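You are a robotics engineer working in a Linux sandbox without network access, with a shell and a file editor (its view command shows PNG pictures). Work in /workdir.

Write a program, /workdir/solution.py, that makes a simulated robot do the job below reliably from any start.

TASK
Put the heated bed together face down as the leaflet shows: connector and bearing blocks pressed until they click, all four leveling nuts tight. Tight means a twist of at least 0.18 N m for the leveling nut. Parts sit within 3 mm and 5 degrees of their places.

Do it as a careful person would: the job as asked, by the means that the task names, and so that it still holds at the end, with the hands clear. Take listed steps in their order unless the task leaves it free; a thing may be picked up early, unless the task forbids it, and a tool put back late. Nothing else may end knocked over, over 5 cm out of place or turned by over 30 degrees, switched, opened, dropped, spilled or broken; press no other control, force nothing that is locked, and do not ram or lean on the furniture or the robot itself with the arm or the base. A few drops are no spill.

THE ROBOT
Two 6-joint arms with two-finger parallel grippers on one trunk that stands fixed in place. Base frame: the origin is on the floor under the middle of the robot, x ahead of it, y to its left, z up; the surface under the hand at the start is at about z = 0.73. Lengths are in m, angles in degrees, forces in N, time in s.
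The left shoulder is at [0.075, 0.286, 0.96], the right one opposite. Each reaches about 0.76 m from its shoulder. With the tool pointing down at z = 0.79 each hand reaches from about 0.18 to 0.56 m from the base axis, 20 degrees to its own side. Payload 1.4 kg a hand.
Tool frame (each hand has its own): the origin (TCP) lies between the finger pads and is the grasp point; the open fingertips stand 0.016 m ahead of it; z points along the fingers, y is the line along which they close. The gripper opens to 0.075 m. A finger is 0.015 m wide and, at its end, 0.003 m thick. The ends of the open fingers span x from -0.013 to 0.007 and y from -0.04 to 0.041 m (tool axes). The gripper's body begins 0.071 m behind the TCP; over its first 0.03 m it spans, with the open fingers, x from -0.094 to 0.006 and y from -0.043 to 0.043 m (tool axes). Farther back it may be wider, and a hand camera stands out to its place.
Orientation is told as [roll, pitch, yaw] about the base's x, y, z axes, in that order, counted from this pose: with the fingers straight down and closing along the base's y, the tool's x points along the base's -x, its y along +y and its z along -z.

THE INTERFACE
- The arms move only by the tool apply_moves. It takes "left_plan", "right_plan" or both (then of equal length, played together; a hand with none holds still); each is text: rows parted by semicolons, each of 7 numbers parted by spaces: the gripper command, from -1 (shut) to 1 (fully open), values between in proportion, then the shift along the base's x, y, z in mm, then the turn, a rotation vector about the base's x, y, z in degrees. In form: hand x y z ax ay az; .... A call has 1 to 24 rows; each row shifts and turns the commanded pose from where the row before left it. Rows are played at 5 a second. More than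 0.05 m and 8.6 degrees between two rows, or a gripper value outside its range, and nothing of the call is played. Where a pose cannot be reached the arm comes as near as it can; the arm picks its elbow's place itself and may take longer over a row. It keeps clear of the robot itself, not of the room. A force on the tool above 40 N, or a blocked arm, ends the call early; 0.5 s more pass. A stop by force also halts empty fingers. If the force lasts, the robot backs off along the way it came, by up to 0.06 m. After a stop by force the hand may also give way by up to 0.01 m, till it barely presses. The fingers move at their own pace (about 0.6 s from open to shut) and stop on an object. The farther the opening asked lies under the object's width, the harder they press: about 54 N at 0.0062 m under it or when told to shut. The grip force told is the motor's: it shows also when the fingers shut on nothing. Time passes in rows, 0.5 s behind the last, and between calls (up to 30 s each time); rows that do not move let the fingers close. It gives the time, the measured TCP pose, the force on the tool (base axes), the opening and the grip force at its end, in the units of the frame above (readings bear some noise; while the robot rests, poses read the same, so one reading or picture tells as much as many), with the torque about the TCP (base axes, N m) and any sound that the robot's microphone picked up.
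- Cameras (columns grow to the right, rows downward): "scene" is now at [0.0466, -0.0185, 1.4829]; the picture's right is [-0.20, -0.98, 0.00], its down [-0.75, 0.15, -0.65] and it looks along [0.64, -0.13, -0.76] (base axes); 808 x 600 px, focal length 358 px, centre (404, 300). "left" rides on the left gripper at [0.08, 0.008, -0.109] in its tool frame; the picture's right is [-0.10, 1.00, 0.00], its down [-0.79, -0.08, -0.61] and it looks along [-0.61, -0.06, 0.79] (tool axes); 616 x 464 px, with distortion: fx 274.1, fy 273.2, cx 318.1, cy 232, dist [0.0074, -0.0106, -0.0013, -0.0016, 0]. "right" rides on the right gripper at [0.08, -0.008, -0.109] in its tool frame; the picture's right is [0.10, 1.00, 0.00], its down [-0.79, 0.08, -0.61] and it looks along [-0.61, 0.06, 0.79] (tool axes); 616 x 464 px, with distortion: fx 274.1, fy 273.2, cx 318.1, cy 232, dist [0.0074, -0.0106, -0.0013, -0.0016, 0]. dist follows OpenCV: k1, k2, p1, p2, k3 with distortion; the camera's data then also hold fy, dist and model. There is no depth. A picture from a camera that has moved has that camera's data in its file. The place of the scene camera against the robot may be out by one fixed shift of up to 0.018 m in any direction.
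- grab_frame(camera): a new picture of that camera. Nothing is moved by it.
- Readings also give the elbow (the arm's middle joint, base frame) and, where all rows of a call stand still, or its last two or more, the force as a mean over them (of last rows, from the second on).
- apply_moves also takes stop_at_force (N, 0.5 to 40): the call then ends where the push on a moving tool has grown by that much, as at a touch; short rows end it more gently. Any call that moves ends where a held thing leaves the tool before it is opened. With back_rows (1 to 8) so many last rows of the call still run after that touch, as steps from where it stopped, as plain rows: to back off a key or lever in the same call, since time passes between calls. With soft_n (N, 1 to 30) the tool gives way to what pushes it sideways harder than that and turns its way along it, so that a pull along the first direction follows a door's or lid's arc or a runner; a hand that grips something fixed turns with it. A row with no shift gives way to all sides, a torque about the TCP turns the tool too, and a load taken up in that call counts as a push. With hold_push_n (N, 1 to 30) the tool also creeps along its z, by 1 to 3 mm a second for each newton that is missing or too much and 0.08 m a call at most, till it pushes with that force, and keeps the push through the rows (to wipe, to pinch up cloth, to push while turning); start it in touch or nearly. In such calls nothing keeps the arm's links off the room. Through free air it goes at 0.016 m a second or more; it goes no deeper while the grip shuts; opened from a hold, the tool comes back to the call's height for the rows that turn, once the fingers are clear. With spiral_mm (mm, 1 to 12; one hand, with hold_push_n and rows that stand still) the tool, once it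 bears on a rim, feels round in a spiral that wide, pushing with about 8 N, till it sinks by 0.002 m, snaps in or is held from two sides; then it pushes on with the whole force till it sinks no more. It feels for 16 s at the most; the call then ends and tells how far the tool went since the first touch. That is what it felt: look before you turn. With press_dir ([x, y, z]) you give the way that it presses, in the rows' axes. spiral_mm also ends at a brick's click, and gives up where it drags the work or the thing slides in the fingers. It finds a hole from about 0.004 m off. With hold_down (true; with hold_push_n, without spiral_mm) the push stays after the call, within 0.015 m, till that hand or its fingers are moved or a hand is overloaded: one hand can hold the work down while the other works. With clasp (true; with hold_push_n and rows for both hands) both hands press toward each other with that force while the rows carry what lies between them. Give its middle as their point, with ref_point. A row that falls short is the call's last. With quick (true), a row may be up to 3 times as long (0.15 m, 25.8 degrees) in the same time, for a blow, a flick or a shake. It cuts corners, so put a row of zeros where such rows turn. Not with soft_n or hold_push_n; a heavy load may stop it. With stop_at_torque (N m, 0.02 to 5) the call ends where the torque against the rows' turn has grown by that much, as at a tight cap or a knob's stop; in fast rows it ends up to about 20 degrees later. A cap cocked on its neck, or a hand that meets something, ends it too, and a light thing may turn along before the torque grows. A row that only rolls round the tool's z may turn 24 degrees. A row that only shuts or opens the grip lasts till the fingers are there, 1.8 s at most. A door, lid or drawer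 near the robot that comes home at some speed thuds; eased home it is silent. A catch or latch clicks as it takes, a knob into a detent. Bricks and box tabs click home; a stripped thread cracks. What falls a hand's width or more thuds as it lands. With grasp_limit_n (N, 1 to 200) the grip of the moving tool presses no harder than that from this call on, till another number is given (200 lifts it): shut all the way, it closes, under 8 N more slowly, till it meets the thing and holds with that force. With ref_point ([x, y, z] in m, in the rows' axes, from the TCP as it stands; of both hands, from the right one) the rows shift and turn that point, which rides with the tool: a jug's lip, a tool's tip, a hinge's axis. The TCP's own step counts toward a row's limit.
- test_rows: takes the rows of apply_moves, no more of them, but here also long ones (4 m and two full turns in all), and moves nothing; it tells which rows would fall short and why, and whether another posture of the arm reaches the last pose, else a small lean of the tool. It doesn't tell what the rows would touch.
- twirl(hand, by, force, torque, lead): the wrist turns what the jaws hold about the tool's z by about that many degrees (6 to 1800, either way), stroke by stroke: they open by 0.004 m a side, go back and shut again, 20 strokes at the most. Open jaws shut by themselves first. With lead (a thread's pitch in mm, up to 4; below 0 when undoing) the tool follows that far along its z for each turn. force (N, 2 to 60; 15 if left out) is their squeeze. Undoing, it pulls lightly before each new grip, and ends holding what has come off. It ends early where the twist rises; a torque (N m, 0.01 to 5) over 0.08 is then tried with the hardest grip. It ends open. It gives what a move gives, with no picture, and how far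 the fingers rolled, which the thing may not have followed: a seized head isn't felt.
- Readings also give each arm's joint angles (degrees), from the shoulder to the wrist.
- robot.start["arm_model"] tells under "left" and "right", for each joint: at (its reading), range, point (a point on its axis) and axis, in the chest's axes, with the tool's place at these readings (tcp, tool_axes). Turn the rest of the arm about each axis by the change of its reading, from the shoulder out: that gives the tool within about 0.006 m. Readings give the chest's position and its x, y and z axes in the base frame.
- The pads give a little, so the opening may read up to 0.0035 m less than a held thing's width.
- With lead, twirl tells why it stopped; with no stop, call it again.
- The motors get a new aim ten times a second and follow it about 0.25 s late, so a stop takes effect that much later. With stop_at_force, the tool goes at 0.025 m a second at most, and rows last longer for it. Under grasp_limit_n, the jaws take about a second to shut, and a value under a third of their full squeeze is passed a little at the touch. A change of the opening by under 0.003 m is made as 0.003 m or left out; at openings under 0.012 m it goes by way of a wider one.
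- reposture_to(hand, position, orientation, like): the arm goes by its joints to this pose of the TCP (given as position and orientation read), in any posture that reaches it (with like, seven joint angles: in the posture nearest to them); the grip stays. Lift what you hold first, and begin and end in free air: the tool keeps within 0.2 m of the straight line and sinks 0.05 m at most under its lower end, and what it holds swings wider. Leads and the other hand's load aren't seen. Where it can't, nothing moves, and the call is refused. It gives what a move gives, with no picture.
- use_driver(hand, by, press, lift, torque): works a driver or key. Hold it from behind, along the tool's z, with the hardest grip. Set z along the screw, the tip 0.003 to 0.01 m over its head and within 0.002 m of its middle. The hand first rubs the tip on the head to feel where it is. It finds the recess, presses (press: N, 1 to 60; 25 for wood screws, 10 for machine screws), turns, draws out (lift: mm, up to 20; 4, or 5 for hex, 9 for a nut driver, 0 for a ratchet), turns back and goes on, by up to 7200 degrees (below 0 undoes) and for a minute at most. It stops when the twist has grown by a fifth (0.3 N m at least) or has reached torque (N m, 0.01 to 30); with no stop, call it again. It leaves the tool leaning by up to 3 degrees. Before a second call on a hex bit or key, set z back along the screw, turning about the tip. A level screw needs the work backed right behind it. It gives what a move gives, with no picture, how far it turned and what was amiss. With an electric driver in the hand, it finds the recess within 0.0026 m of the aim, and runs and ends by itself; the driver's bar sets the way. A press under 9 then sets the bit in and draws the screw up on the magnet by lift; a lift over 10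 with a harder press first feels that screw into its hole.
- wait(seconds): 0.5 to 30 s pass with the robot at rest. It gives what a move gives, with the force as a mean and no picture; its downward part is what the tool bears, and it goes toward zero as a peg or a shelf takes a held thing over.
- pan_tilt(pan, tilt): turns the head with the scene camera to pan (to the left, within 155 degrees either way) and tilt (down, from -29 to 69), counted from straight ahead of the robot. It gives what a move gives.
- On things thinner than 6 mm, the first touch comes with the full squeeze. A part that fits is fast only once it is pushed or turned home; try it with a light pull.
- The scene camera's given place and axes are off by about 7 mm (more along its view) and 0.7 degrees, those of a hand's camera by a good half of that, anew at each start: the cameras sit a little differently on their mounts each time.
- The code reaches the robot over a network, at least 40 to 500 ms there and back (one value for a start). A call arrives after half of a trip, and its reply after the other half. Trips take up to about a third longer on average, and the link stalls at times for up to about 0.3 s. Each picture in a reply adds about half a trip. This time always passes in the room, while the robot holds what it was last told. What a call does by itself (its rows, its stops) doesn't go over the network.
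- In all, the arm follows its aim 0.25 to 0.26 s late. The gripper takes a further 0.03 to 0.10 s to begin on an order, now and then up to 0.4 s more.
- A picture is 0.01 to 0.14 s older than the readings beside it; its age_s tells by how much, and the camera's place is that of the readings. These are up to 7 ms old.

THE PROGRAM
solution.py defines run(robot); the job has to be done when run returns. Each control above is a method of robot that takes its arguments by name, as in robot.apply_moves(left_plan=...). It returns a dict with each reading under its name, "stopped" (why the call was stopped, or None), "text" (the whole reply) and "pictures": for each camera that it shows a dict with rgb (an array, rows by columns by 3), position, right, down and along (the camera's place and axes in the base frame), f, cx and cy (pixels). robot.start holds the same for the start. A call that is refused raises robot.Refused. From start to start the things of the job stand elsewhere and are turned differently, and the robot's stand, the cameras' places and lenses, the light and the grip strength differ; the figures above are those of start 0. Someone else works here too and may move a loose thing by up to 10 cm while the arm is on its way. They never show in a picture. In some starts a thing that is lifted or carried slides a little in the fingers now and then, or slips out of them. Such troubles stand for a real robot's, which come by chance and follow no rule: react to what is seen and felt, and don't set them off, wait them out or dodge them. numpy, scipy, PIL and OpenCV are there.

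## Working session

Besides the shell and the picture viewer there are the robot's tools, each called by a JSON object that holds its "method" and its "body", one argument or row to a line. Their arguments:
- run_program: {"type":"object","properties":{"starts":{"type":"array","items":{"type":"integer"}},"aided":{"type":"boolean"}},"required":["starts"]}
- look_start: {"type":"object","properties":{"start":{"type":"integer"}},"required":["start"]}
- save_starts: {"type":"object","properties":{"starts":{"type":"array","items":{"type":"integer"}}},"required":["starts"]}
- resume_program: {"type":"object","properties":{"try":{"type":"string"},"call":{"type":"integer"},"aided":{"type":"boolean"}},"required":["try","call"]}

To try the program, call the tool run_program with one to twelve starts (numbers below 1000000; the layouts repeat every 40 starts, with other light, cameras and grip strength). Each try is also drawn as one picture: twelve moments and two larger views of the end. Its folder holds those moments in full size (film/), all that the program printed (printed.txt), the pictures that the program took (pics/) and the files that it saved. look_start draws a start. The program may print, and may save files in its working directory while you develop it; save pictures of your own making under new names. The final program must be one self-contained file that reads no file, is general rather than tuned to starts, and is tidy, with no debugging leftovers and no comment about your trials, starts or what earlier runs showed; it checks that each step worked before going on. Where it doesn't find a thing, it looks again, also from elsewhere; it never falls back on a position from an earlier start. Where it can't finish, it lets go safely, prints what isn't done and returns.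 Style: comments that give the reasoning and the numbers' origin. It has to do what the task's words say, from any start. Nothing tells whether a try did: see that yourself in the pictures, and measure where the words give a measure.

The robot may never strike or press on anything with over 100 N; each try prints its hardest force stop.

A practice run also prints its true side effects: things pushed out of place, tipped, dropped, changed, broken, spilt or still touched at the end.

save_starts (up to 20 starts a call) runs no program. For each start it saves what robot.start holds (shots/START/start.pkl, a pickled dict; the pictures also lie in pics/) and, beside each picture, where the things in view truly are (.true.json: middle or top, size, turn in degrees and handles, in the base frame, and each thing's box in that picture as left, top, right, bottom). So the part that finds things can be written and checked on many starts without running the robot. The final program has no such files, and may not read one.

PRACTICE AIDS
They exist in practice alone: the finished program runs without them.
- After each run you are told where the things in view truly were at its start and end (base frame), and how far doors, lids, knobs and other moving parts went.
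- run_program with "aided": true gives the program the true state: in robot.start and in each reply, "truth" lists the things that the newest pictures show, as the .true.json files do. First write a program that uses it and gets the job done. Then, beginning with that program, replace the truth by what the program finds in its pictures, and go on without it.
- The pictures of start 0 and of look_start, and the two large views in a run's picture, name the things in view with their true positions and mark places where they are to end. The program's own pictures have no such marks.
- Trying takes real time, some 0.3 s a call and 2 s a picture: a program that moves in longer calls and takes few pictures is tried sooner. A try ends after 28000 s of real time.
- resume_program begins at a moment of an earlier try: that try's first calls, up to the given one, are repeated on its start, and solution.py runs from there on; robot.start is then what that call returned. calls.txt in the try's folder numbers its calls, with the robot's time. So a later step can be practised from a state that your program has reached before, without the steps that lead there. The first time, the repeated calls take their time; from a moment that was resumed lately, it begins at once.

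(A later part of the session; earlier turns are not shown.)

```bash
cd /workdir; wc -l src/* dev/*; cat build.py
```

```text
    174 src/10_geometry.py
     81 src/15_parts.py
    108 src/17_camera.py
    275 src/20_arm.py
    184 src/30_plate.py
    236 src/40_finding.py
    102 src/50_moves.py
    129 src/60_cell.py
    171 src/70_grasps.py
    147 src/75_handling.py
      0 dev/__pycache__
     29 dev/bot0.py
     25 dev/collect.py
     14 dev/data.py
     32 dev/exp0.py
     39 dev/expA.py
     16 dev/expB.py
     18 dev/expC.py
     43 dev/expD.py
     18 dev/expE.py
     25 dev/expF.py
     26 dev/expG.py
     24 dev/expH.py
     47 dev/expI.py
     35 dev/kin.py
   1607 dev/lib.py
     20 dev/plot.py
     65 dev/tools.py
     77 dev/vis0.py
   3767 total
import sys,glob
s=''.join(open(f).read() for f in sorted(glob.glob('/workdir/src/*.py')))
open('/workdir/dev/lib.py','w').write(s)
for d in sys.argv[1:]: s+='\n\n'+open(f'/workdir/dev/{d}.py').read()
compile(s,'solution.py','exec'); open('/workdir/solution.py','w').write(s); print('built',len(s.splitlines()),'lines')wc: dev/__pycache__: Is a directory
```

```bash
cd /workdir; cat src/0*.py src/10_*.py src/15_*.py src/17_*.py
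```

```text
import functools
import itertools
import math

import cv2
import numpy as np
from scipy.spatial import ConvexHull

MM = 1e-3
rad, deg = np.radians, np.degrees
UP = np.array([0.0, 0.0, 1.0])


class Trouble(Exception):
    """A step did not work out; the text says which and why."""


# ---------------------------------------------------------------------------
# Poses. A pose is a 4 x 4 matrix; a small motion is (shift, rotation vector).
# ---------------------------------------------------------------------------

def rot_x(a):
    c, s = math.cos(a), math.sin(a)
    return np.array([[1, 0, 0], [0, c, -s], [0, s, c]])


def rot_y(a):
    c, s = math.cos(a), math.sin(a)
    return np.array([[c, 0, s], [0, 1, 0], [-s, 0, c]])


def rot_z(a):
    c, s = math.cos(a), math.sin(a)
    return np.array([[c, -s, 0], [s, c, 0], [0, 0, 1]])


def rot(vector):
    return cv2.Rodrigues(np.array(vector, float))[0]


def rotvec(R):
    v = 0.5 * np.array([R[2, 1] - R[1, 2], R[0, 2] - R[2, 0], R[1, 0] - R[0, 1]])
    s, c = norm(v), 0.5 * (R[0, 0] + R[1, 1] + R[2, 2] - 1)
    if s < 1e-4:
        return v if c > 0 else cv2.Rodrigues(np.array(R))[0].ravel()
    return v * (math.atan2(s, c) / s)


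def norm(v):
    return math.sqrt(np.dot(v, v))


def unit(v):
    return v / (np.linalg.norm(v, axis=-1, keepdims=True) + 1e-12)


def pose(R=None, p=(0, 0, 0)):
    T = np.eye(4)
    if R is not None:
        T[:3, :3] = R
    T[:3, 3] = p
    return T


def inverse(T):
    return pose(T[:3, :3].T, -T[:3, :3].T @ T[:3, 3])


def apply(T, points):
    return np.asarray(points) @ T[:3, :3].T + T[:3, 3]


def shifted(T, shift):
    return pose(T[:3, :3], T[:3, 3] + shift)


def moved(T, step):
    """T after a small motion about its own origin, given in the outer axes."""
    return pose(rot(step[3:]) @ T[:3, :3], T[:3, 3] + step[:3])


def difference(T, start):
    """The motion that takes start to T (the inverse of moved)."""
    return np.concatenate([T[:3, 3] - start[:3, 3], rotvec(T[:3, :3] @ start[:3, :3].T)])


def heading(T):
    return math.atan2(T[1, 0], T[0, 0])


def angle_between(a, b):
    return math.acos(min(1.0, max(-1.0, np.dot(a, b) / (norm(a) * norm(b)))))


def turn_onto(a, b):
    """The shortest rotation that takes direction a to direction b."""
    return rot(unit(np.cross(a, b)) * angle_between(a, b))


# ---------------------------------------------------------------------------
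# Shapes: unions of convex solids, with the edges that a picture shows of them.
# ---------------------------------------------------------------------------

class Shape:
    """All sizes in mm. boxes: (x0, x1, y0, y1, z0, z1); rods: upright cylinders (x, y, r, z0, z1);
    rings: circles drawn on a face (centre, r, axis); wedges: corner lists of other convex solids."""

    def __init__(self, boxes=(), rods=(), rings=(), wedges=(), step=1.5):
        self.rods, self.step = np.array(rods, float).reshape(-1, 5) * MM, step * MM
        circle = np.array([(math.cos(a), math.sin(a)) for a in np.arange(16) * np.pi / 8])
        solids = [list(itertools.product(b[:2], b[2:4], b[4:])) for b in boxes]
        solids += [[(x + r * c, y + r * s, z) for c, s in circle for z in ends] for x, y, r, *ends in rods]
        self.solids = [np.array(s, float) * MM for s in solids + list(wedges)]
        self.corners = np.vstack(self.solids)
        self.centre = 0.5 * (self.corners.min(0) + self.corners.max(0))
        self.radius = np.linalg.norm(self.corners - self.centre, axis=1).max()
        planes = [np.unique(ConvexHull(s).equations.round(7), axis=0) for s in self.solids]
        most = max(map(len, planes))
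        self.planes = np.array([p[np.arange(most) % len(p)] for p in planes])
        samples = [self.box_edges(np.reshape(b, (3, 2)) * MM) for b in boxes]
        circles = [((x, y, z), r, 2) for x, y, r, *ends in rods for z in ends] + list(rings)
        samples += [self.circle(np.array(c) * MM, r * MM, axis) for c, r, axis in circles]
        self.points, self.tangents = np.hsplit(np.vstack(samples + [np.zeros((0, 6))]), 2)

    def spread(self, a, b):
        n = max(1, int((b - a) / self.step + 0.3))
        return a + (b - a) * (np.arange(n) + 0.5) / n

    def box_edges(self, box):
        """Points and tangents on a box's edges, where the whole shape really has a crease."""
        out = []
        for along in range(3):
            u, v = (along + 1) % 3, (along + 2) % 3
            for a, b in itertools.product(box[u], box[v]):
                t = self.spread(*box[along])
                rows = np.zeros((len(t), 6))
                rows[:, along], rows[:, u], rows[:, v], rows[:, 3 + along] = t, a, b, 1
                filled = sum(self.distance(rows[:, :3] + 0.2 * MM * (i * np.eye(3)[u] + j * np.eye(3)[v])) < 0
                             for i in (-1, 1) for j in (-1, 1))
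                out.append(rows[filled % 2 == 1])
        return np.vstack(out)

    def circle(self, centre, r, axis):
        n = max(14, int(2 * np.pi * r / self.step))
        a = np.arange(n)[:, None] * 2 * np.pi / n
        u, v = np.eye(3)[(axis + 1) % 3], np.eye(3)[(axis + 2) % 3]
        return np.hstack([centre + r * (np.cos(a) * u + np.sin(a) * v), np.cos(a) * v - np.sin(a) * u])

    def edges(self, eye):
        """The fixed edges and the outlines of the rods as seen from eye."""
        points, tangents = [self.points], [self.tangents]
        for x, y, r, z0, z1 in self.rods:
            towards = math.atan2(eye[1] - y, eye[0] - x)
            half = math.acos(min(1.0, r / max(1e-6, math.hypot(eye[0] - x, eye[1] - y))))
            z = self.spread(z0, z1)
            for a in (towards - half, towards + half):
                points.append(np.c_[np.full(len(z), x + r * math.cos(a)), np.full(len(z), y + r * math.sin(a)), z])
                tangents.append(np.tile(UP, (len(z), 1)))
        return np.vstack(points), np.vstack(tangents)

    def heights(self, points):
        return self.planes[..., :3] @ np.transpose(points) + self.planes[..., 3:]

    def distance(self, points):
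        """How far points lie outside the shape (a little less off its corners); below 0 inside."""
        return self.heights(points).max(1).min(0)

    def hides(self, points, eye, grow):
        """Whether the shape, grown by that much, stands between the points and the eye."""
        a, b = self.heights(points) - grow, self.heights([eye]) - grow
        cut = a / np.where(np.abs(a - b) < 1e-12, 1e-12, a - b)
        enters = np.where(a > 0, np.where(b > 0, 2.0, cut), 0.0).max(1)
        leaves = np.where((a <= 0) & (b > 0), cut, 1.0).min(1)
        return (enters < leaves).any(0)


# ---------------------------------------------------------------------------
# The things of the job, in mm, measured by fitting edges in close-up pictures.
# A part's origin is under its middle (the relief's: under its stud hole), as it
# stands in the assembly. The plate's origin is the middle of its upper face,
# with the socket towards +y.
# ---------------------------------------------------------------------------

# Heights are counted from the plate, which the cameras measure best; the table is "at about 0.73".
TABLE_Z, BOARD_Z, PLATE_Z = 0.730, 0.742, 0.748
STUDS = [(-55, 55), (55, 55), (55, -55), (-55, -55)]
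STUD_TIP = 31 * MM
BOARD = Shape([(-350, 350, -150, 150, -12, 0)], step=20)
PLATE = Shape([(-75, 75, -75, 75, -6, 0), (-5.75, 15.75, 53, 67, 0, 7.3)],
              [(x, y, 2.7, 0, 31) for x, y in STUDS] + [(-32, 55, 2.5, 0, 7)], step=4)


class Kind:
    """A kind of part. rests: the ways it can lie, as turns from upright. period: the turn about its upright
    after which it looks the same, 0 if it is round. spot: its radius as a spot of colour on the table."""

    def __init__(self, name, count, shape, rests, period, spot):
        self.name, self.count, self.shape, self.period, self.spot = name, count, shape, rad(period), spot * MM
        self.rests = [rot(rad(r)) for r in rests]


def spacer_shape(height):
    return Shape(rods=[(0, 0, 8, 0, height)], rings=[((0, 0, z), 2.8, 2) for z in (0, height)])


UPRIGHT, OVER, ON_X, ON_Y = (0, 0, 0), (180, 0, 0), (0, 90, 0), (90, 0, 0)
RELIEF = Kind("strain relief", 1,
              Shape([(-9, 32, -8, 8, 0, 4.8), (13.6, 30.5, 8, 38, 0, 4), (13.6, 16, 8, 38, 0, 13),
                     (28.1, 30.5, 8, 38, 0, 13)],
                    rings=[((x, 0, z), 2.8, 2) for x in (0, 23) for z in (0, 4.8)], step=2),
              [UPRIGHT, ON_X, (163, 0, 0)], 360, 18)
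CONNECTOR = Kind("connector", 1,
                 Shape([(-9, 9, -6, 6, 7, 20), (-7.85, 7.85, -4.5, 4.5, 0, 7)],
                       rings=[((x, 0, 20), 1.8, 2) for x in (-4.2, 4.2)], step=1.3),
                 [UPRIGHT, OVER, ON_X, ON_Y], 180, 11)
SHORT_SPACER = Kind("short spacer", 1, spacer_shape(13), [UPRIGHT, ON_Y], 0, 9)
TALL_SPACER = Kind("tall spacer", 3, spacer_shape(18), [UPRIGHT, ON_Y], 0, 10)
CARRIAGE = Kind("carriage", 1,
                Shape([(44, 66, -66, 66, 0, 4), (-66, -44, -66, 66, 0, 4), (-44, 44, -22, 22, 0, 4)],
                      [(x, y, 2, 4, 10) for x in (-22, 22) for y in (-10, 10)],
                      [((x, y, 4), 2.9, 2) for x, y in STUDS], step=4),
                [UPRIGHT], 180, 0)
BLOCK = Kind("bearing block", 2,
             Shape([(-13, 13, -16, 16, 0, 25)],
                   rings=[((0, y, 15.5), r, 1) for y in (-16.4, 16.4) for r in (4, 7.5)], step=2),
             [UPRIGHT, OVER, ON_X, ON_Y], 180, 17)
NUT = Kind("leveling nut", 4,
           Shape(rods=[(0, 0, 19, 3, 12.4), (0, 0, 7, 0, 3)], rings=[((0, 0, 12.6), r, 2) for r in (2.5, 4.9)], step=2),
           [UPRIGHT], 0, 19)
KINDS = (RELIEF, CONNECTOR, SHORT_SPACER, TALL_SPACER, CARRIAGE, BLOCK, NUT)


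def finger(opening, side):
    """The corners of one finger: 3 mm thick at its tip, 26 mm at its root on the camera's side."""
    return np.array([(x, side * (opening / MM / 2 + y), z) for x, z, thick in
                     ((6.5, 16, 3), (-7, 16, 3), (6.5, -58, 26), (-94, -58, 9)) for y in (0, thick)])


@functools.lru_cache(None)
def gripper_points(opening_mm):
    """Points on the skin of the hand, close together near the fingertips; and how many lie on the fingers."""
    points = []
    for side in (1, -1):
        corners = finger(opening_mm * MM, side)
        for z in (16, 13, 10, 6, 2, -3, -9, -16, -24, -34, -46, -58):
            share = (16 - z) / 74
            near = corners[0:2] + share * (corners[4:6] - corners[0:2])
            far = corners[2:4] + share * (corners[6:8] - corners[2:4])
            points += [a + t * (b - a) for a, b in zip(near, far) for t in np.linspace(0, 1, 5 + int(4 * share))]
    on_fingers = len(points)
    points += itertools.product(np.linspace(-94, 6, 5), np.linspace(-45, 45, 4), (-62, -101))  # body
    points += itertools.product((-76, -12), (-32, 32), (-140, -200))                           # wrist
    camera = rot_y(rad(-38))  # a 30 mm cube behind the lens, which sits 8 mm to one side or the other
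    points += [camera @ p + (80, 0, -109) for p in itertools.product((-16, 16), (-25, 0, 25), (1, -32))]
    return np.array(points, float) * MM, on_fingers


# ---------------------------------------------------------------------------
# Pictures.
# ---------------------------------------------------------------------------

def sample(image, pixels, smooth=cv2.INTER_LINEAR):
    """The image's values at an array of pixels of any shape."""
    flat = np.asarray(pixels, np.float32).reshape(-1, 2)
    padded = np.resize(flat, (len(flat) // 1024 + 1, 1024, 2)) if len(flat) > 1024 else flat[None]
    if not len(flat):
        return np.zeros(np.shape(pixels)[:-1] + image.shape[2:], image.dtype)
    values = cv2.remap(image, padded, None, smooth, borderMode=cv2.BORDER_REPLICATE)
    return values.reshape((-1,) + image.shape[2:])[:len(flat)].reshape(np.shape(pixels)[:-1] + image.shape[2:])


def blurred(image, sigma):
    return cv2.GaussianBlur(image, (0, 0), sigma)


def ramp(value, zero, one):
    return np.clip((value - zero) / (one - zero), 0, 1)


class View:
    """A picture, its lens, and the camera's pose (x right, y down, z along the view)."""

    def __init__(self, picture):
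        self.rgb = np.asarray(picture["rgb"], np.float32)
        self.focal = np.array([picture["f"], picture.get("fy", picture["f"])])
        self.centre = np.array([picture["cx"], picture["cy"]]) - 0.5  # pixel 0 is centred on 0.5 there
        self.distortion = picture.get("dist", (0, 0, 0, 0, 0))
        u, _, v = np.linalg.svd(np.array([picture["right"], picture["down"], picture["along"]]).T)
        self.pose = pose(u @ v, picture["position"])
        self.free = np.zeros(self.rgb.shape[:2], np.uint8)  # 1 where neither border nor finger is
        self.free[3:-3, 3:-3] = 1

    @property
    def eye(self):
        return self.pose[:3, 3]

    def lens(self, local):
        """Pixels of points given in the camera's axes. Points far off to the side stay outside the picture."""
        depth = np.maximum(local[..., 2], 1e-4)
        x, y = np.clip(local[..., 0] / depth, -1.7, 1.7), np.clip(local[..., 1] / depth, -1.7, 1.7)
        k1, k2, p1, p2, k3 = self.distortion
        rr = x * x + y * y
        k = 1 + rr * (k1 + rr * (k2 + rr * k3))
        return np.stack([x * k + 2 * p1 * x * y + p2 * (rr + 2 * x * x),
                         y * k + 2 * p2 * x * y + p1 * (rr + 2 * y * y)], -1) * self.focal + self.centre

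    def project(self, points):
        return self.lens((np.asarray(points) - self.eye) @ self.pose[:3, :3])

    def on_level(self, pixels, z):
        """Where the rays through these pixels meet the height z."""
        pixels = np.asarray(pixels, float)
        local = np.concatenate([(pixels - self.centre) / self.focal, np.ones(pixels.shape[:-1] + (1,))], -1)
        for _ in range(3):
            local[..., :2] += (pixels - self.lens(local)) / self.focal
        rays = local @ self.pose[:3, :3].T
        return self.eye + rays * (z - self.eye[2]) / np.minimum(rays[..., 2:], -1e-3)

    def shows(self, pixels):
        return sample(self.free, pixels, cv2.INTER_NEAREST) > 0

    def pixel_size(self, point):
        return norm(point - self.eye) / self.focal[0]

    def cover(self, points, margin):
        """Marks the outline of a convex solid, with a margin in pixels, as hiding what is behind it."""
        hull = cv2.convexHull(self.project(points).round().astype(np.int32))
        cv2.fillConvexPoly(self.free, hull, 0)
        cv2.polylines(self.free, [hull], True, 0, 2 * margin + 1)

    def greenness(self):
        """About 0.2 to 0.5 on the board, about 0 on all that is black, grey or white."""
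        r, g, b = cv2.split(blurred(self.rgb, 0.8))
        return (g - np.maximum(r, b)) / (g + 10)

    def colours(self):
        """log(red / green), log(blue / green) and log(brightness), each less the board's own, which takes
        out the colour cast and the exposure. Grey comes to lie at 0.45, 0.22."""
        r, g, b = cv2.split(np.log(blurred(self.rgb, 0.7) + 5))
        channels, board = (r - g, b - g, np.maximum(np.maximum(r, g), b)), self.greenness() > 0.12
        if board.sum() < 500:
            return channels[0] + 0.45, channels[1] + 0.22, channels[2] - math.log(120)
        # The cutting mat is darker and less red than the board, hence a little above the median.
        return [c - np.float32(np.percentile(c[board][::7], share)) for c, share in zip(channels, (60, 55, 60))]

    def tint(self, kind):
        """For each pixel, 0 to 1: how far it has this kind's colour."""
        red, blue, light = self.colours
        if kind is RELIEF:
            return ramp(blue - 0.3 * red, 0.3, 0.6)
        if kind is SHORT_SPACER:
            return ramp(red, 0.85, 1.3) * ramp(blue + 0.15 * red, -0.2, 0.1)
        if kind is TALL_SPACER:
            return ramp(red, 0.45, 0.75) * ramp(blue + 0.15 * red, -0.08, -0.35)
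        if kind is BLOCK:
            return ramp(blue - 0.15 * red, -0.1, -0.22) * ramp(red, 0.35, 0.15)
        grey = ramp(red, 0.15, 0.32) * ramp(red, 1.0, 0.75) * ramp(blue, 0.6, 0.42)
        if kind is NUT:
            return grey * ramp(light, 0.25, -0.25)
        if kind is CARRIAGE:
            return grey * ramp(light, -0.6, -0.3)
        return grey * ramp(blue, -0.05, 0.08) * ramp(light, 0.0, 0.4)cat: 'src/0*.py': No such file or directory
```

```bash
cd /workdir; cat src/20_*.py
```

```text
# ---------------------------------------------------------------------------
# The arm. Sizes and ranges are those of robot.start["arm_model"]. The six joints
# are: swing, shoulder, elbow, wrist pitch, wrist side and roll.
# ---------------------------------------------------------------------------

SIDES = ("left", "right")
ARM_BASE = {"left": np.array([0.06, 0.3, 0.96]), "right": np.array([0.06, -0.3, 0.96])}
SHOULDER_OUT, UPPER_ARM, WRIST_LINK = 0.02, 0.264, 0.074
FOREARM, ELBOW_BEND = math.hypot(0.245, 0.06), math.atan2(0.06, 0.245)
WRIST_TO_TCP = np.array([0.044, 0.0, 0.1663])
POINTING_DOWN = np.diag([-1.0, 1.0, -1.0])
# The ranges less some 5 degrees, which commands need to overcome friction; the elbow
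# also keeps 18 degrees from being straight, where a pose no longer tells the joints.
JOINT_LOW, JOINT_HIGH = rad([-140, -80, 32, -82, -82, -113]), rad([140, 112, 165, 82, 82, 113])
LINK_MASSES = (1.47, 0.98, 0.47, 0.4, 0.75)  # kg, typical of such an arm; only their ratios matter
FULL_OPENING = 75 * MM


def chain(side, q):
    """The tool's pose, and each joint's axis and a point on it."""
    swing = rot_z(q[0])
    shoulder = ARM_BASE[side] + swing[:, 0] * SHOULDER_OUT
    elbow = shoulder + (swing @ rot_y(q[1]))[:, 2] * UPPER_ARM
    pitch = elbow + (swing @ rot_y(q[1] + q[2] - ELBOW_BEND))[:, 2] * FOREARM
    pitched = swing @ rot_y(q[1] + q[2] + q[3] - np.pi)
    wrist = pitch - pitched[:, 2] * WRIST_LINK
    leaned = pitched @ rot_x(q[4])
    R = leaned @ rot_z(q[5]) @ POINTING_DOWN
    axes = np.array([UP, swing[:, 1], swing[:, 1], swing[:, 1], pitched[:, 0], leaned[:, 2]])
    return pose(R, wrist + R @ WRIST_TO_TCP), axes, np.array([ARM_BASE[side], shoulder, elbow, pitch, wrist, wrist])


def jacobian(side, q):
    T, axes, points = chain(side, q)
    return np.vstack([np.cross(axes, T[:3, 3] - points).T, axes.T])


def joints_for(side, T):
    """The joints that give this pose (elbow up), or None if it is too far away."""
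    x, y, z = T[:3, 3] - T[:3, :3] @ WRIST_TO_TCP - ARM_BASE[side]
    swing = math.atan2(y, x)
    R = rot_z(-swing) @ T[:3, :3] @ POINTING_DOWN
    pitch, lean = math.atan2(R[0, 2], R[2, 2]), -math.asin(min(1.0, max(-1.0, R[1, 2])))
    r, z = math.hypot(x, y) - SHOULDER_OUT + WRIST_LINK * math.sin(pitch), z + WRIST_LINK * math.cos(pitch)
    c = (r * r + z * z - UPPER_ARM ** 2 - FOREARM ** 2) / (2 * UPPER_ARM * FOREARM)
    if abs(c) > 1:
        return None
    bend = math.acos(c)
    shoulder = math.atan2(r, z) - math.atan2(FOREARM * math.sin(bend), UPPER_ARM + FOREARM * c)
    elbow = bend + ELBOW_BEND
    return np.array([swing, shoulder, elbow, pitch + np.pi - shoulder - elbow, lean, math.atan2(R[1, 0], R[1, 1])])


def weight_torques(side, q):
    """The torque that the arm's own weight puts on each joint."""
    T, axes, points = chain(side, q)
    centres = [*(points[1:4] + points[2:5]) / 2, points[4], points[4] + T[:3, :3] @ (0.01, 0, 0.07)]
    torques = np.zeros(6)
    for last, (mass, centre) in enumerate(zip(LINK_MASSES, centres), 2):
        arm = centre - points[:last]
        torques[:last] += 9.81 * mass * (arm[:, 0] * axes[:last, 1] - arm[:, 1] * axes[:last, 0])
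    return torques


def read_tool(side, reply):
    roll, pitch, yaw = rad(reply[side + "_orientation"])
    return pose(rot_z(yaw) @ rot_y(pitch) @ rot_x(roll) @ POINTING_DOWN, reply[side + "_position"])


def read_joints(side, reply):
    """Joints and pose are both told rounded (0.1 degree, 0.1 mm); together they tell the joints finer."""
    j, sign = rad(reply[side + "_joint angles"]), 1 if side == "right" else -1
    q = np.array([sign * j[0], j[1], j[3], j[4], -sign * (j[5] - np.pi / 2), -sign * j[6]])
    weight = np.array([rad(0.04) / (0.1 * MM)] * 3 + [0.8] * 3)
    J, gap = jacobian(side, q) * weight[:, None], difference(read_tool(side, reply), chain(side, q)[0]) * weight
    return q + np.linalg.solve(J.T @ J + np.eye(6), J.T @ gap)


# The links are not quite where the motors tell. What is unknown about that, as one vector for each arm:
OFFSET, SAG, PLAY, STAND, MOUNT = (slice(i, i + 6) for i in range(0, 30, 6))
ARM_GUESS = np.concatenate([np.zeros(6),                                # each joint's zero
                            rad([0, 0.04, 0.04, 0.28, 0.8, 0]),         # its sag for 1 N m
                            rad([0.18, 0.07, 0.02, 0.02, 0.08, 0.03]),  # half its play
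                            rad([0, 0, 0, 0, -0.8, 0]),                 # how the robot stands
                            np.zeros(6)])                               # how the camera sits
ARM_DOUBT = np.concatenate([rad([0.8, 0.8, 0.8, 2.5, 2.5, 2.5]),
                            rad([1e-4, 0.02, 0.03, 0.1, 0.3, 1e-4]),
                            rad([0.08, 0.05, 0.04, 0.04, 0.06, 0.04]),
                            [5 * MM, 5 * MM, 10 * MM], rad([0.4, 0.6, 1e-3]),
                            [3 * MM, 3 * MM, 6 * MM], rad([0.4, 0.4, 0.4])])

# Dry friction, per joint: by LAG a moving joint trails its command when it comes to rest. A joint at
# rest does not follow small commands at all, but a pulse of one row moves it by
# PULSE_GAIN * (height - PULSE_FLOOR), give or take PULSE_SCATTER. That allows steps of half a mm.
LAG = rad([0.25, 1.3, 0.9, 0.8, 0.5, 0.6])
STIFFNESS = np.array([80, 80, 80, 10, 10, 7])  # N m for each radian between command and joint
PULSE_FLOOR = rad([0.8, 2.45, 1.6, 1.1, 0.9, 1.0])
PULSE_GAIN = np.array([0.4, 0.55, 0.5, 0.36, 0.32, 0.33])
PULSE_SCATTER = rad([0.1, 0.11, 0.25, 0.09, 0.04, 0.08])


def quietest_step(J, miss):
    """The step against this miss by those joints that promise the least error: each one that is moved adds its
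    scatter, and a small lean of the tool is a good price for a quiet wrist joint doing a big one's work."""
    levers, best = (J * J).sum(0), (np.inf, None)
    for used in (list(c) for n in range(1, 6) for c in itertools.combinations((0, 2, 3, 4, 5), n)):
        step = np.zeros(6)
        step[used] = np.linalg.solve(J[:, used].T @ J[:, used] + np.diag(0.02 * levers[used]), J[:, used].T @ miss)
        error = ((miss - J @ step) ** 2).sum() + (levers * (PULSE_SCATTER ** 2 + 0.04 * step ** 2))[used].sum()
        best = min(best, (error, step), key=lambda b: b[0])
    return best[1]


class Arm:
    """One arm: its readings, its command, and what is known about where it truly is."""

    def __init__(self, robot, side):
        self.robot, self.side, self.errors = robot, side, ARM_GUESS.copy()
        self.reply = robot.start
        self.q, self.slack = read_joints(side, robot.start), np.zeros(6)
        self.command, self.grip = read_tool(side, robot.start), 1.0
        self.mount = inverse(self.command) @ View(robot.start["pictures"][side]).pose
        self.floor = np.array([PULSE_FLOOR, PULSE_FLOOR])  # for pulses down and up; learnt on the way
        self.heard, self.calibrated, self.adrift = "", False, False

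    def reading(self, name):
        return self.reply[f"{self.side}_{name}"]

    @property
    def opening(self):
        return self.reading("opening")

    def state(self, q=None):
        """All that the true pose depends on besides the errors."""
        q = self.q if q is None else q
        return q, weight_torques(self.side, q), self.slack

    def stand(self, errors):
        return moved(pose(p=ARM_BASE[self.side]), errors[STAND]) @ pose(p=-ARM_BASE[self.side])

    def tool(self, state=None, errors=None):
        """Where the tool truly is."""
        q, torques, slack = state or self.state()
        e = self.errors if errors is None else errors
        return self.stand(e) @ chain(self.side, q + e[OFFSET] + e[SAG] * torques - e[PLAY] * slack)[0]

    def camera(self, state=None, errors=None):
        e = self.errors if errors is None else errors
        return self.tool(state, e) @ self.mount @ moved(np.eye(4), e[MOUNT])

    def solve(self, T, spare=0.0):
        """The readings at which the tool is truly at T (play aside), or None if out of reach."""
        true = joints_for(self.side, inverse(self.stand(self.errors)) @ T)
        if true is None:
            return None
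        q = true - self.errors[OFFSET]
        if (q < JOINT_LOW + spare).any() or (q > JOINT_HIGH - spare).any():
            return None
        return q - self.errors[SAG] * weight_torques(self.side, q)

    def note(self, reply, way=()):
        """Takes a reply in. way: the joints passed, which tell on which side of its play each joint ends."""
        q = read_joints(self.side, reply)
        play = np.maximum(self.errors[PLAY], rad(0.01))
        for step in np.diff([self.q, *way, q], axis=0):
            self.slack = np.clip(self.slack + step / play, -1, 1)
        self.q, self.reply = q, reply
        self.heard += " " + reply["text"].lower()

    def play(self, commands, way=(), **options):
        """Plays joint commands as rows. True if all ran; else the command is set anew where the arm is."""
        rows = []
        for q in commands:
            T = chain(self.side, q)[0]
            step = difference(T, self.command)
            parts = int(max(norm(step[:3]) / 0.049, norm(step[3:]) / rad(8.5))) + 1
            rows += [np.r_[self.grip, step[:3] / MM / parts, deg(step[3:]) / parts]] * parts
            self.command = T
        for first in range(0, len(rows), 24):
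            plan = ";".join(" ".join(f"{v:.5f}" for v in row) for row in rows[first:first + 24])
            reply = self.robot.apply_moves(**{self.side + "_plan": plan}, **options)
            self.note(reply, way if first + 24 >= len(rows) and not reply["stopped"] else ())
            if reply["stopped"]:
                self.command, self.adrift = read_tool(self.side, reply), True
                return False
        return True

    def anchor(self, q):
        """Rows are steps from the robot's own command, which it shifts after a stop or a row that fell short.
        Only reposture_to sets it outright. For free air."""
        self.command = chain(self.side, q)[0]
        R = self.command[:3, :3] @ POINTING_DOWN
        angles = deg([math.atan2(R[2, 1], R[2, 2]), -math.asin(R[2, 0]), heading(R)])
        self.note(self.robot.reposture_to(hand=self.side, position=self.command[:3, 3].tolist(),
                                          orientation=angles.tolist()))
        self.adrift = False

    def glide(self, way, **options):
        """Runs through these joints, one a row. The commands lead by the lag, so that the arm keeps to the way."""
        way = np.array([*way, way[-1]])
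        lead, commands = np.zeros(6), []
        for step, q in zip(np.diff([self.q, *way], axis=0), way):
            lead = np.clip(lead + step / rad(0.25), -1, 1)
            commands.append(q + LAG * lead)
        return self.play(commands, way[:-3], **options)

    def pulse(self, step):
        """Moves the joints by about that step (2 degrees at most) and leaves the motors without strain."""
        start, slack, up, active = self.q, self.slack, (step > 0).astype(int), step != 0
        floor = self.floor[up, np.arange(6)]
        if not self.play([start, start + np.sign(step) * floor + step / PULSE_GAIN, start]):
            return False
        self.slack = np.where(active, self.slack, slack)  # what the other joints' readings did is noise
        # Friction differs with posture and load, so the floor is set right by what came of the pulse.
        done = (self.q - start) * np.sign(step)
        short = np.where(done < rad(0.03), np.maximum(np.abs(step), rad(0.15)), np.abs(step) - done) / PULSE_GAIN
        trust = 0.4 / (1 + np.abs(step) / rad(0.5))
        self.floor[up, np.arange(6)] = np.clip(floor + active * trust * short, 0.4 * PULSE_FLOOR, 2.4 * PULSE_FLOOR)
        return True

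    def levers(self, point):
        """How each joint moves a point given in the tool's axes."""
        J = jacobian(self.side, self.q)
        J[:3] += np.cross(J[3:].T, self.tool()[:3, :3] @ point).T
        return J

    def gap(self, T, point):
        """The motion from where the tool is to T, as that of a point given in the tool's axes."""
        return difference(T @ pose(p=point), self.tool() @ pose(p=point))

    def aim(self, T, point, within, heights, pulses=8):
        """Pulses the tool to a place between these heights over T, from which the shoulder alone brings it to T.
        A single joint's way is the only one that friction cannot bend. within: the allowed miss across, in
        lean and in turn. True if that was reached."""
        scale = np.array(within)[[0, 0, 0, 1, 1, 2]]
        for left in range(pulses, -1, -1):
            J, gap = self.levers(point), self.gap(T, point)
            lowered = (np.eye(6) - np.outer(J[:, 1], np.eye(6)[2]) / J[2, 1]) / scale[:, None]
            miss, step = lowered @ gap, np.zeros(6)
            if max(norm(miss[:2]), norm(miss[3:5]), abs(miss[5])) > 1:
                step = quietest_step(lowered @ J, miss)
                step += np.maximum(self.errors[PLAY], 0) * (np.sign(step) - self.slack) * (step != 0)
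            height = J[2] @ step - gap[2]
            if not heights[0] < height < heights[1]:
                step[1] = (np.mean(heights) - height) / J[2, 1]
            if not step.any():
                return True
            if not left or not self.pulse(step * min(1.0, rad(2) / np.abs(step).max())):
                return False

    def lower(self, depth, point):
        """Lets the shoulder alone take the point down by that much, or press with 0.4 N for each mm left."""
        command = self.q + np.eye(6)[1] * (LAG[1] - depth / self.levers(point)[2, 1])
        self.play([command + np.eye(6)[1] * max(0, self.q[1] + 2 * LAG[1] - command[1]), command, command])
        return command

    def wobble(self, command, size, twist):
        """The soft wrist joints strain round in a circle about the command, twice. A part that bears on the
        flank of a round tip slides downhill more easily than uphill, so this works it onto the peg."""
        turns = np.arange(12) * np.pi / 3
        sway = np.c_[np.zeros((12, 3)), np.cos(turns), np.sin(turns), np.sin(turns / 2)]
        self.play([*(command + sway * (LAG + (0, 0, 0, size, 0.7 * size, twist))), command])

    def push(self, forces, point, q):
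        """From the joints q, bears straight down at the point with these forces, one a row: each joint is
        commanded ahead by what its spring needs for its share, and by its friction."""
        torques = -np.outer(forces, self.levers(point)[2])
        return self.play(q + torques / STIFFNESS + LAG * np.clip(torques / (LAG * STIFFNESS), -1, 1))

    def set_opening(self, opening, **options):
        """Works the fingers while the arm stands still; three rows, as they take 0.6 s and may begin late."""
        self.grip = float(np.clip(2 * opening / FULL_OPENING - 1, -1, 1))
        self.play([self.q] * 4, **options)
```

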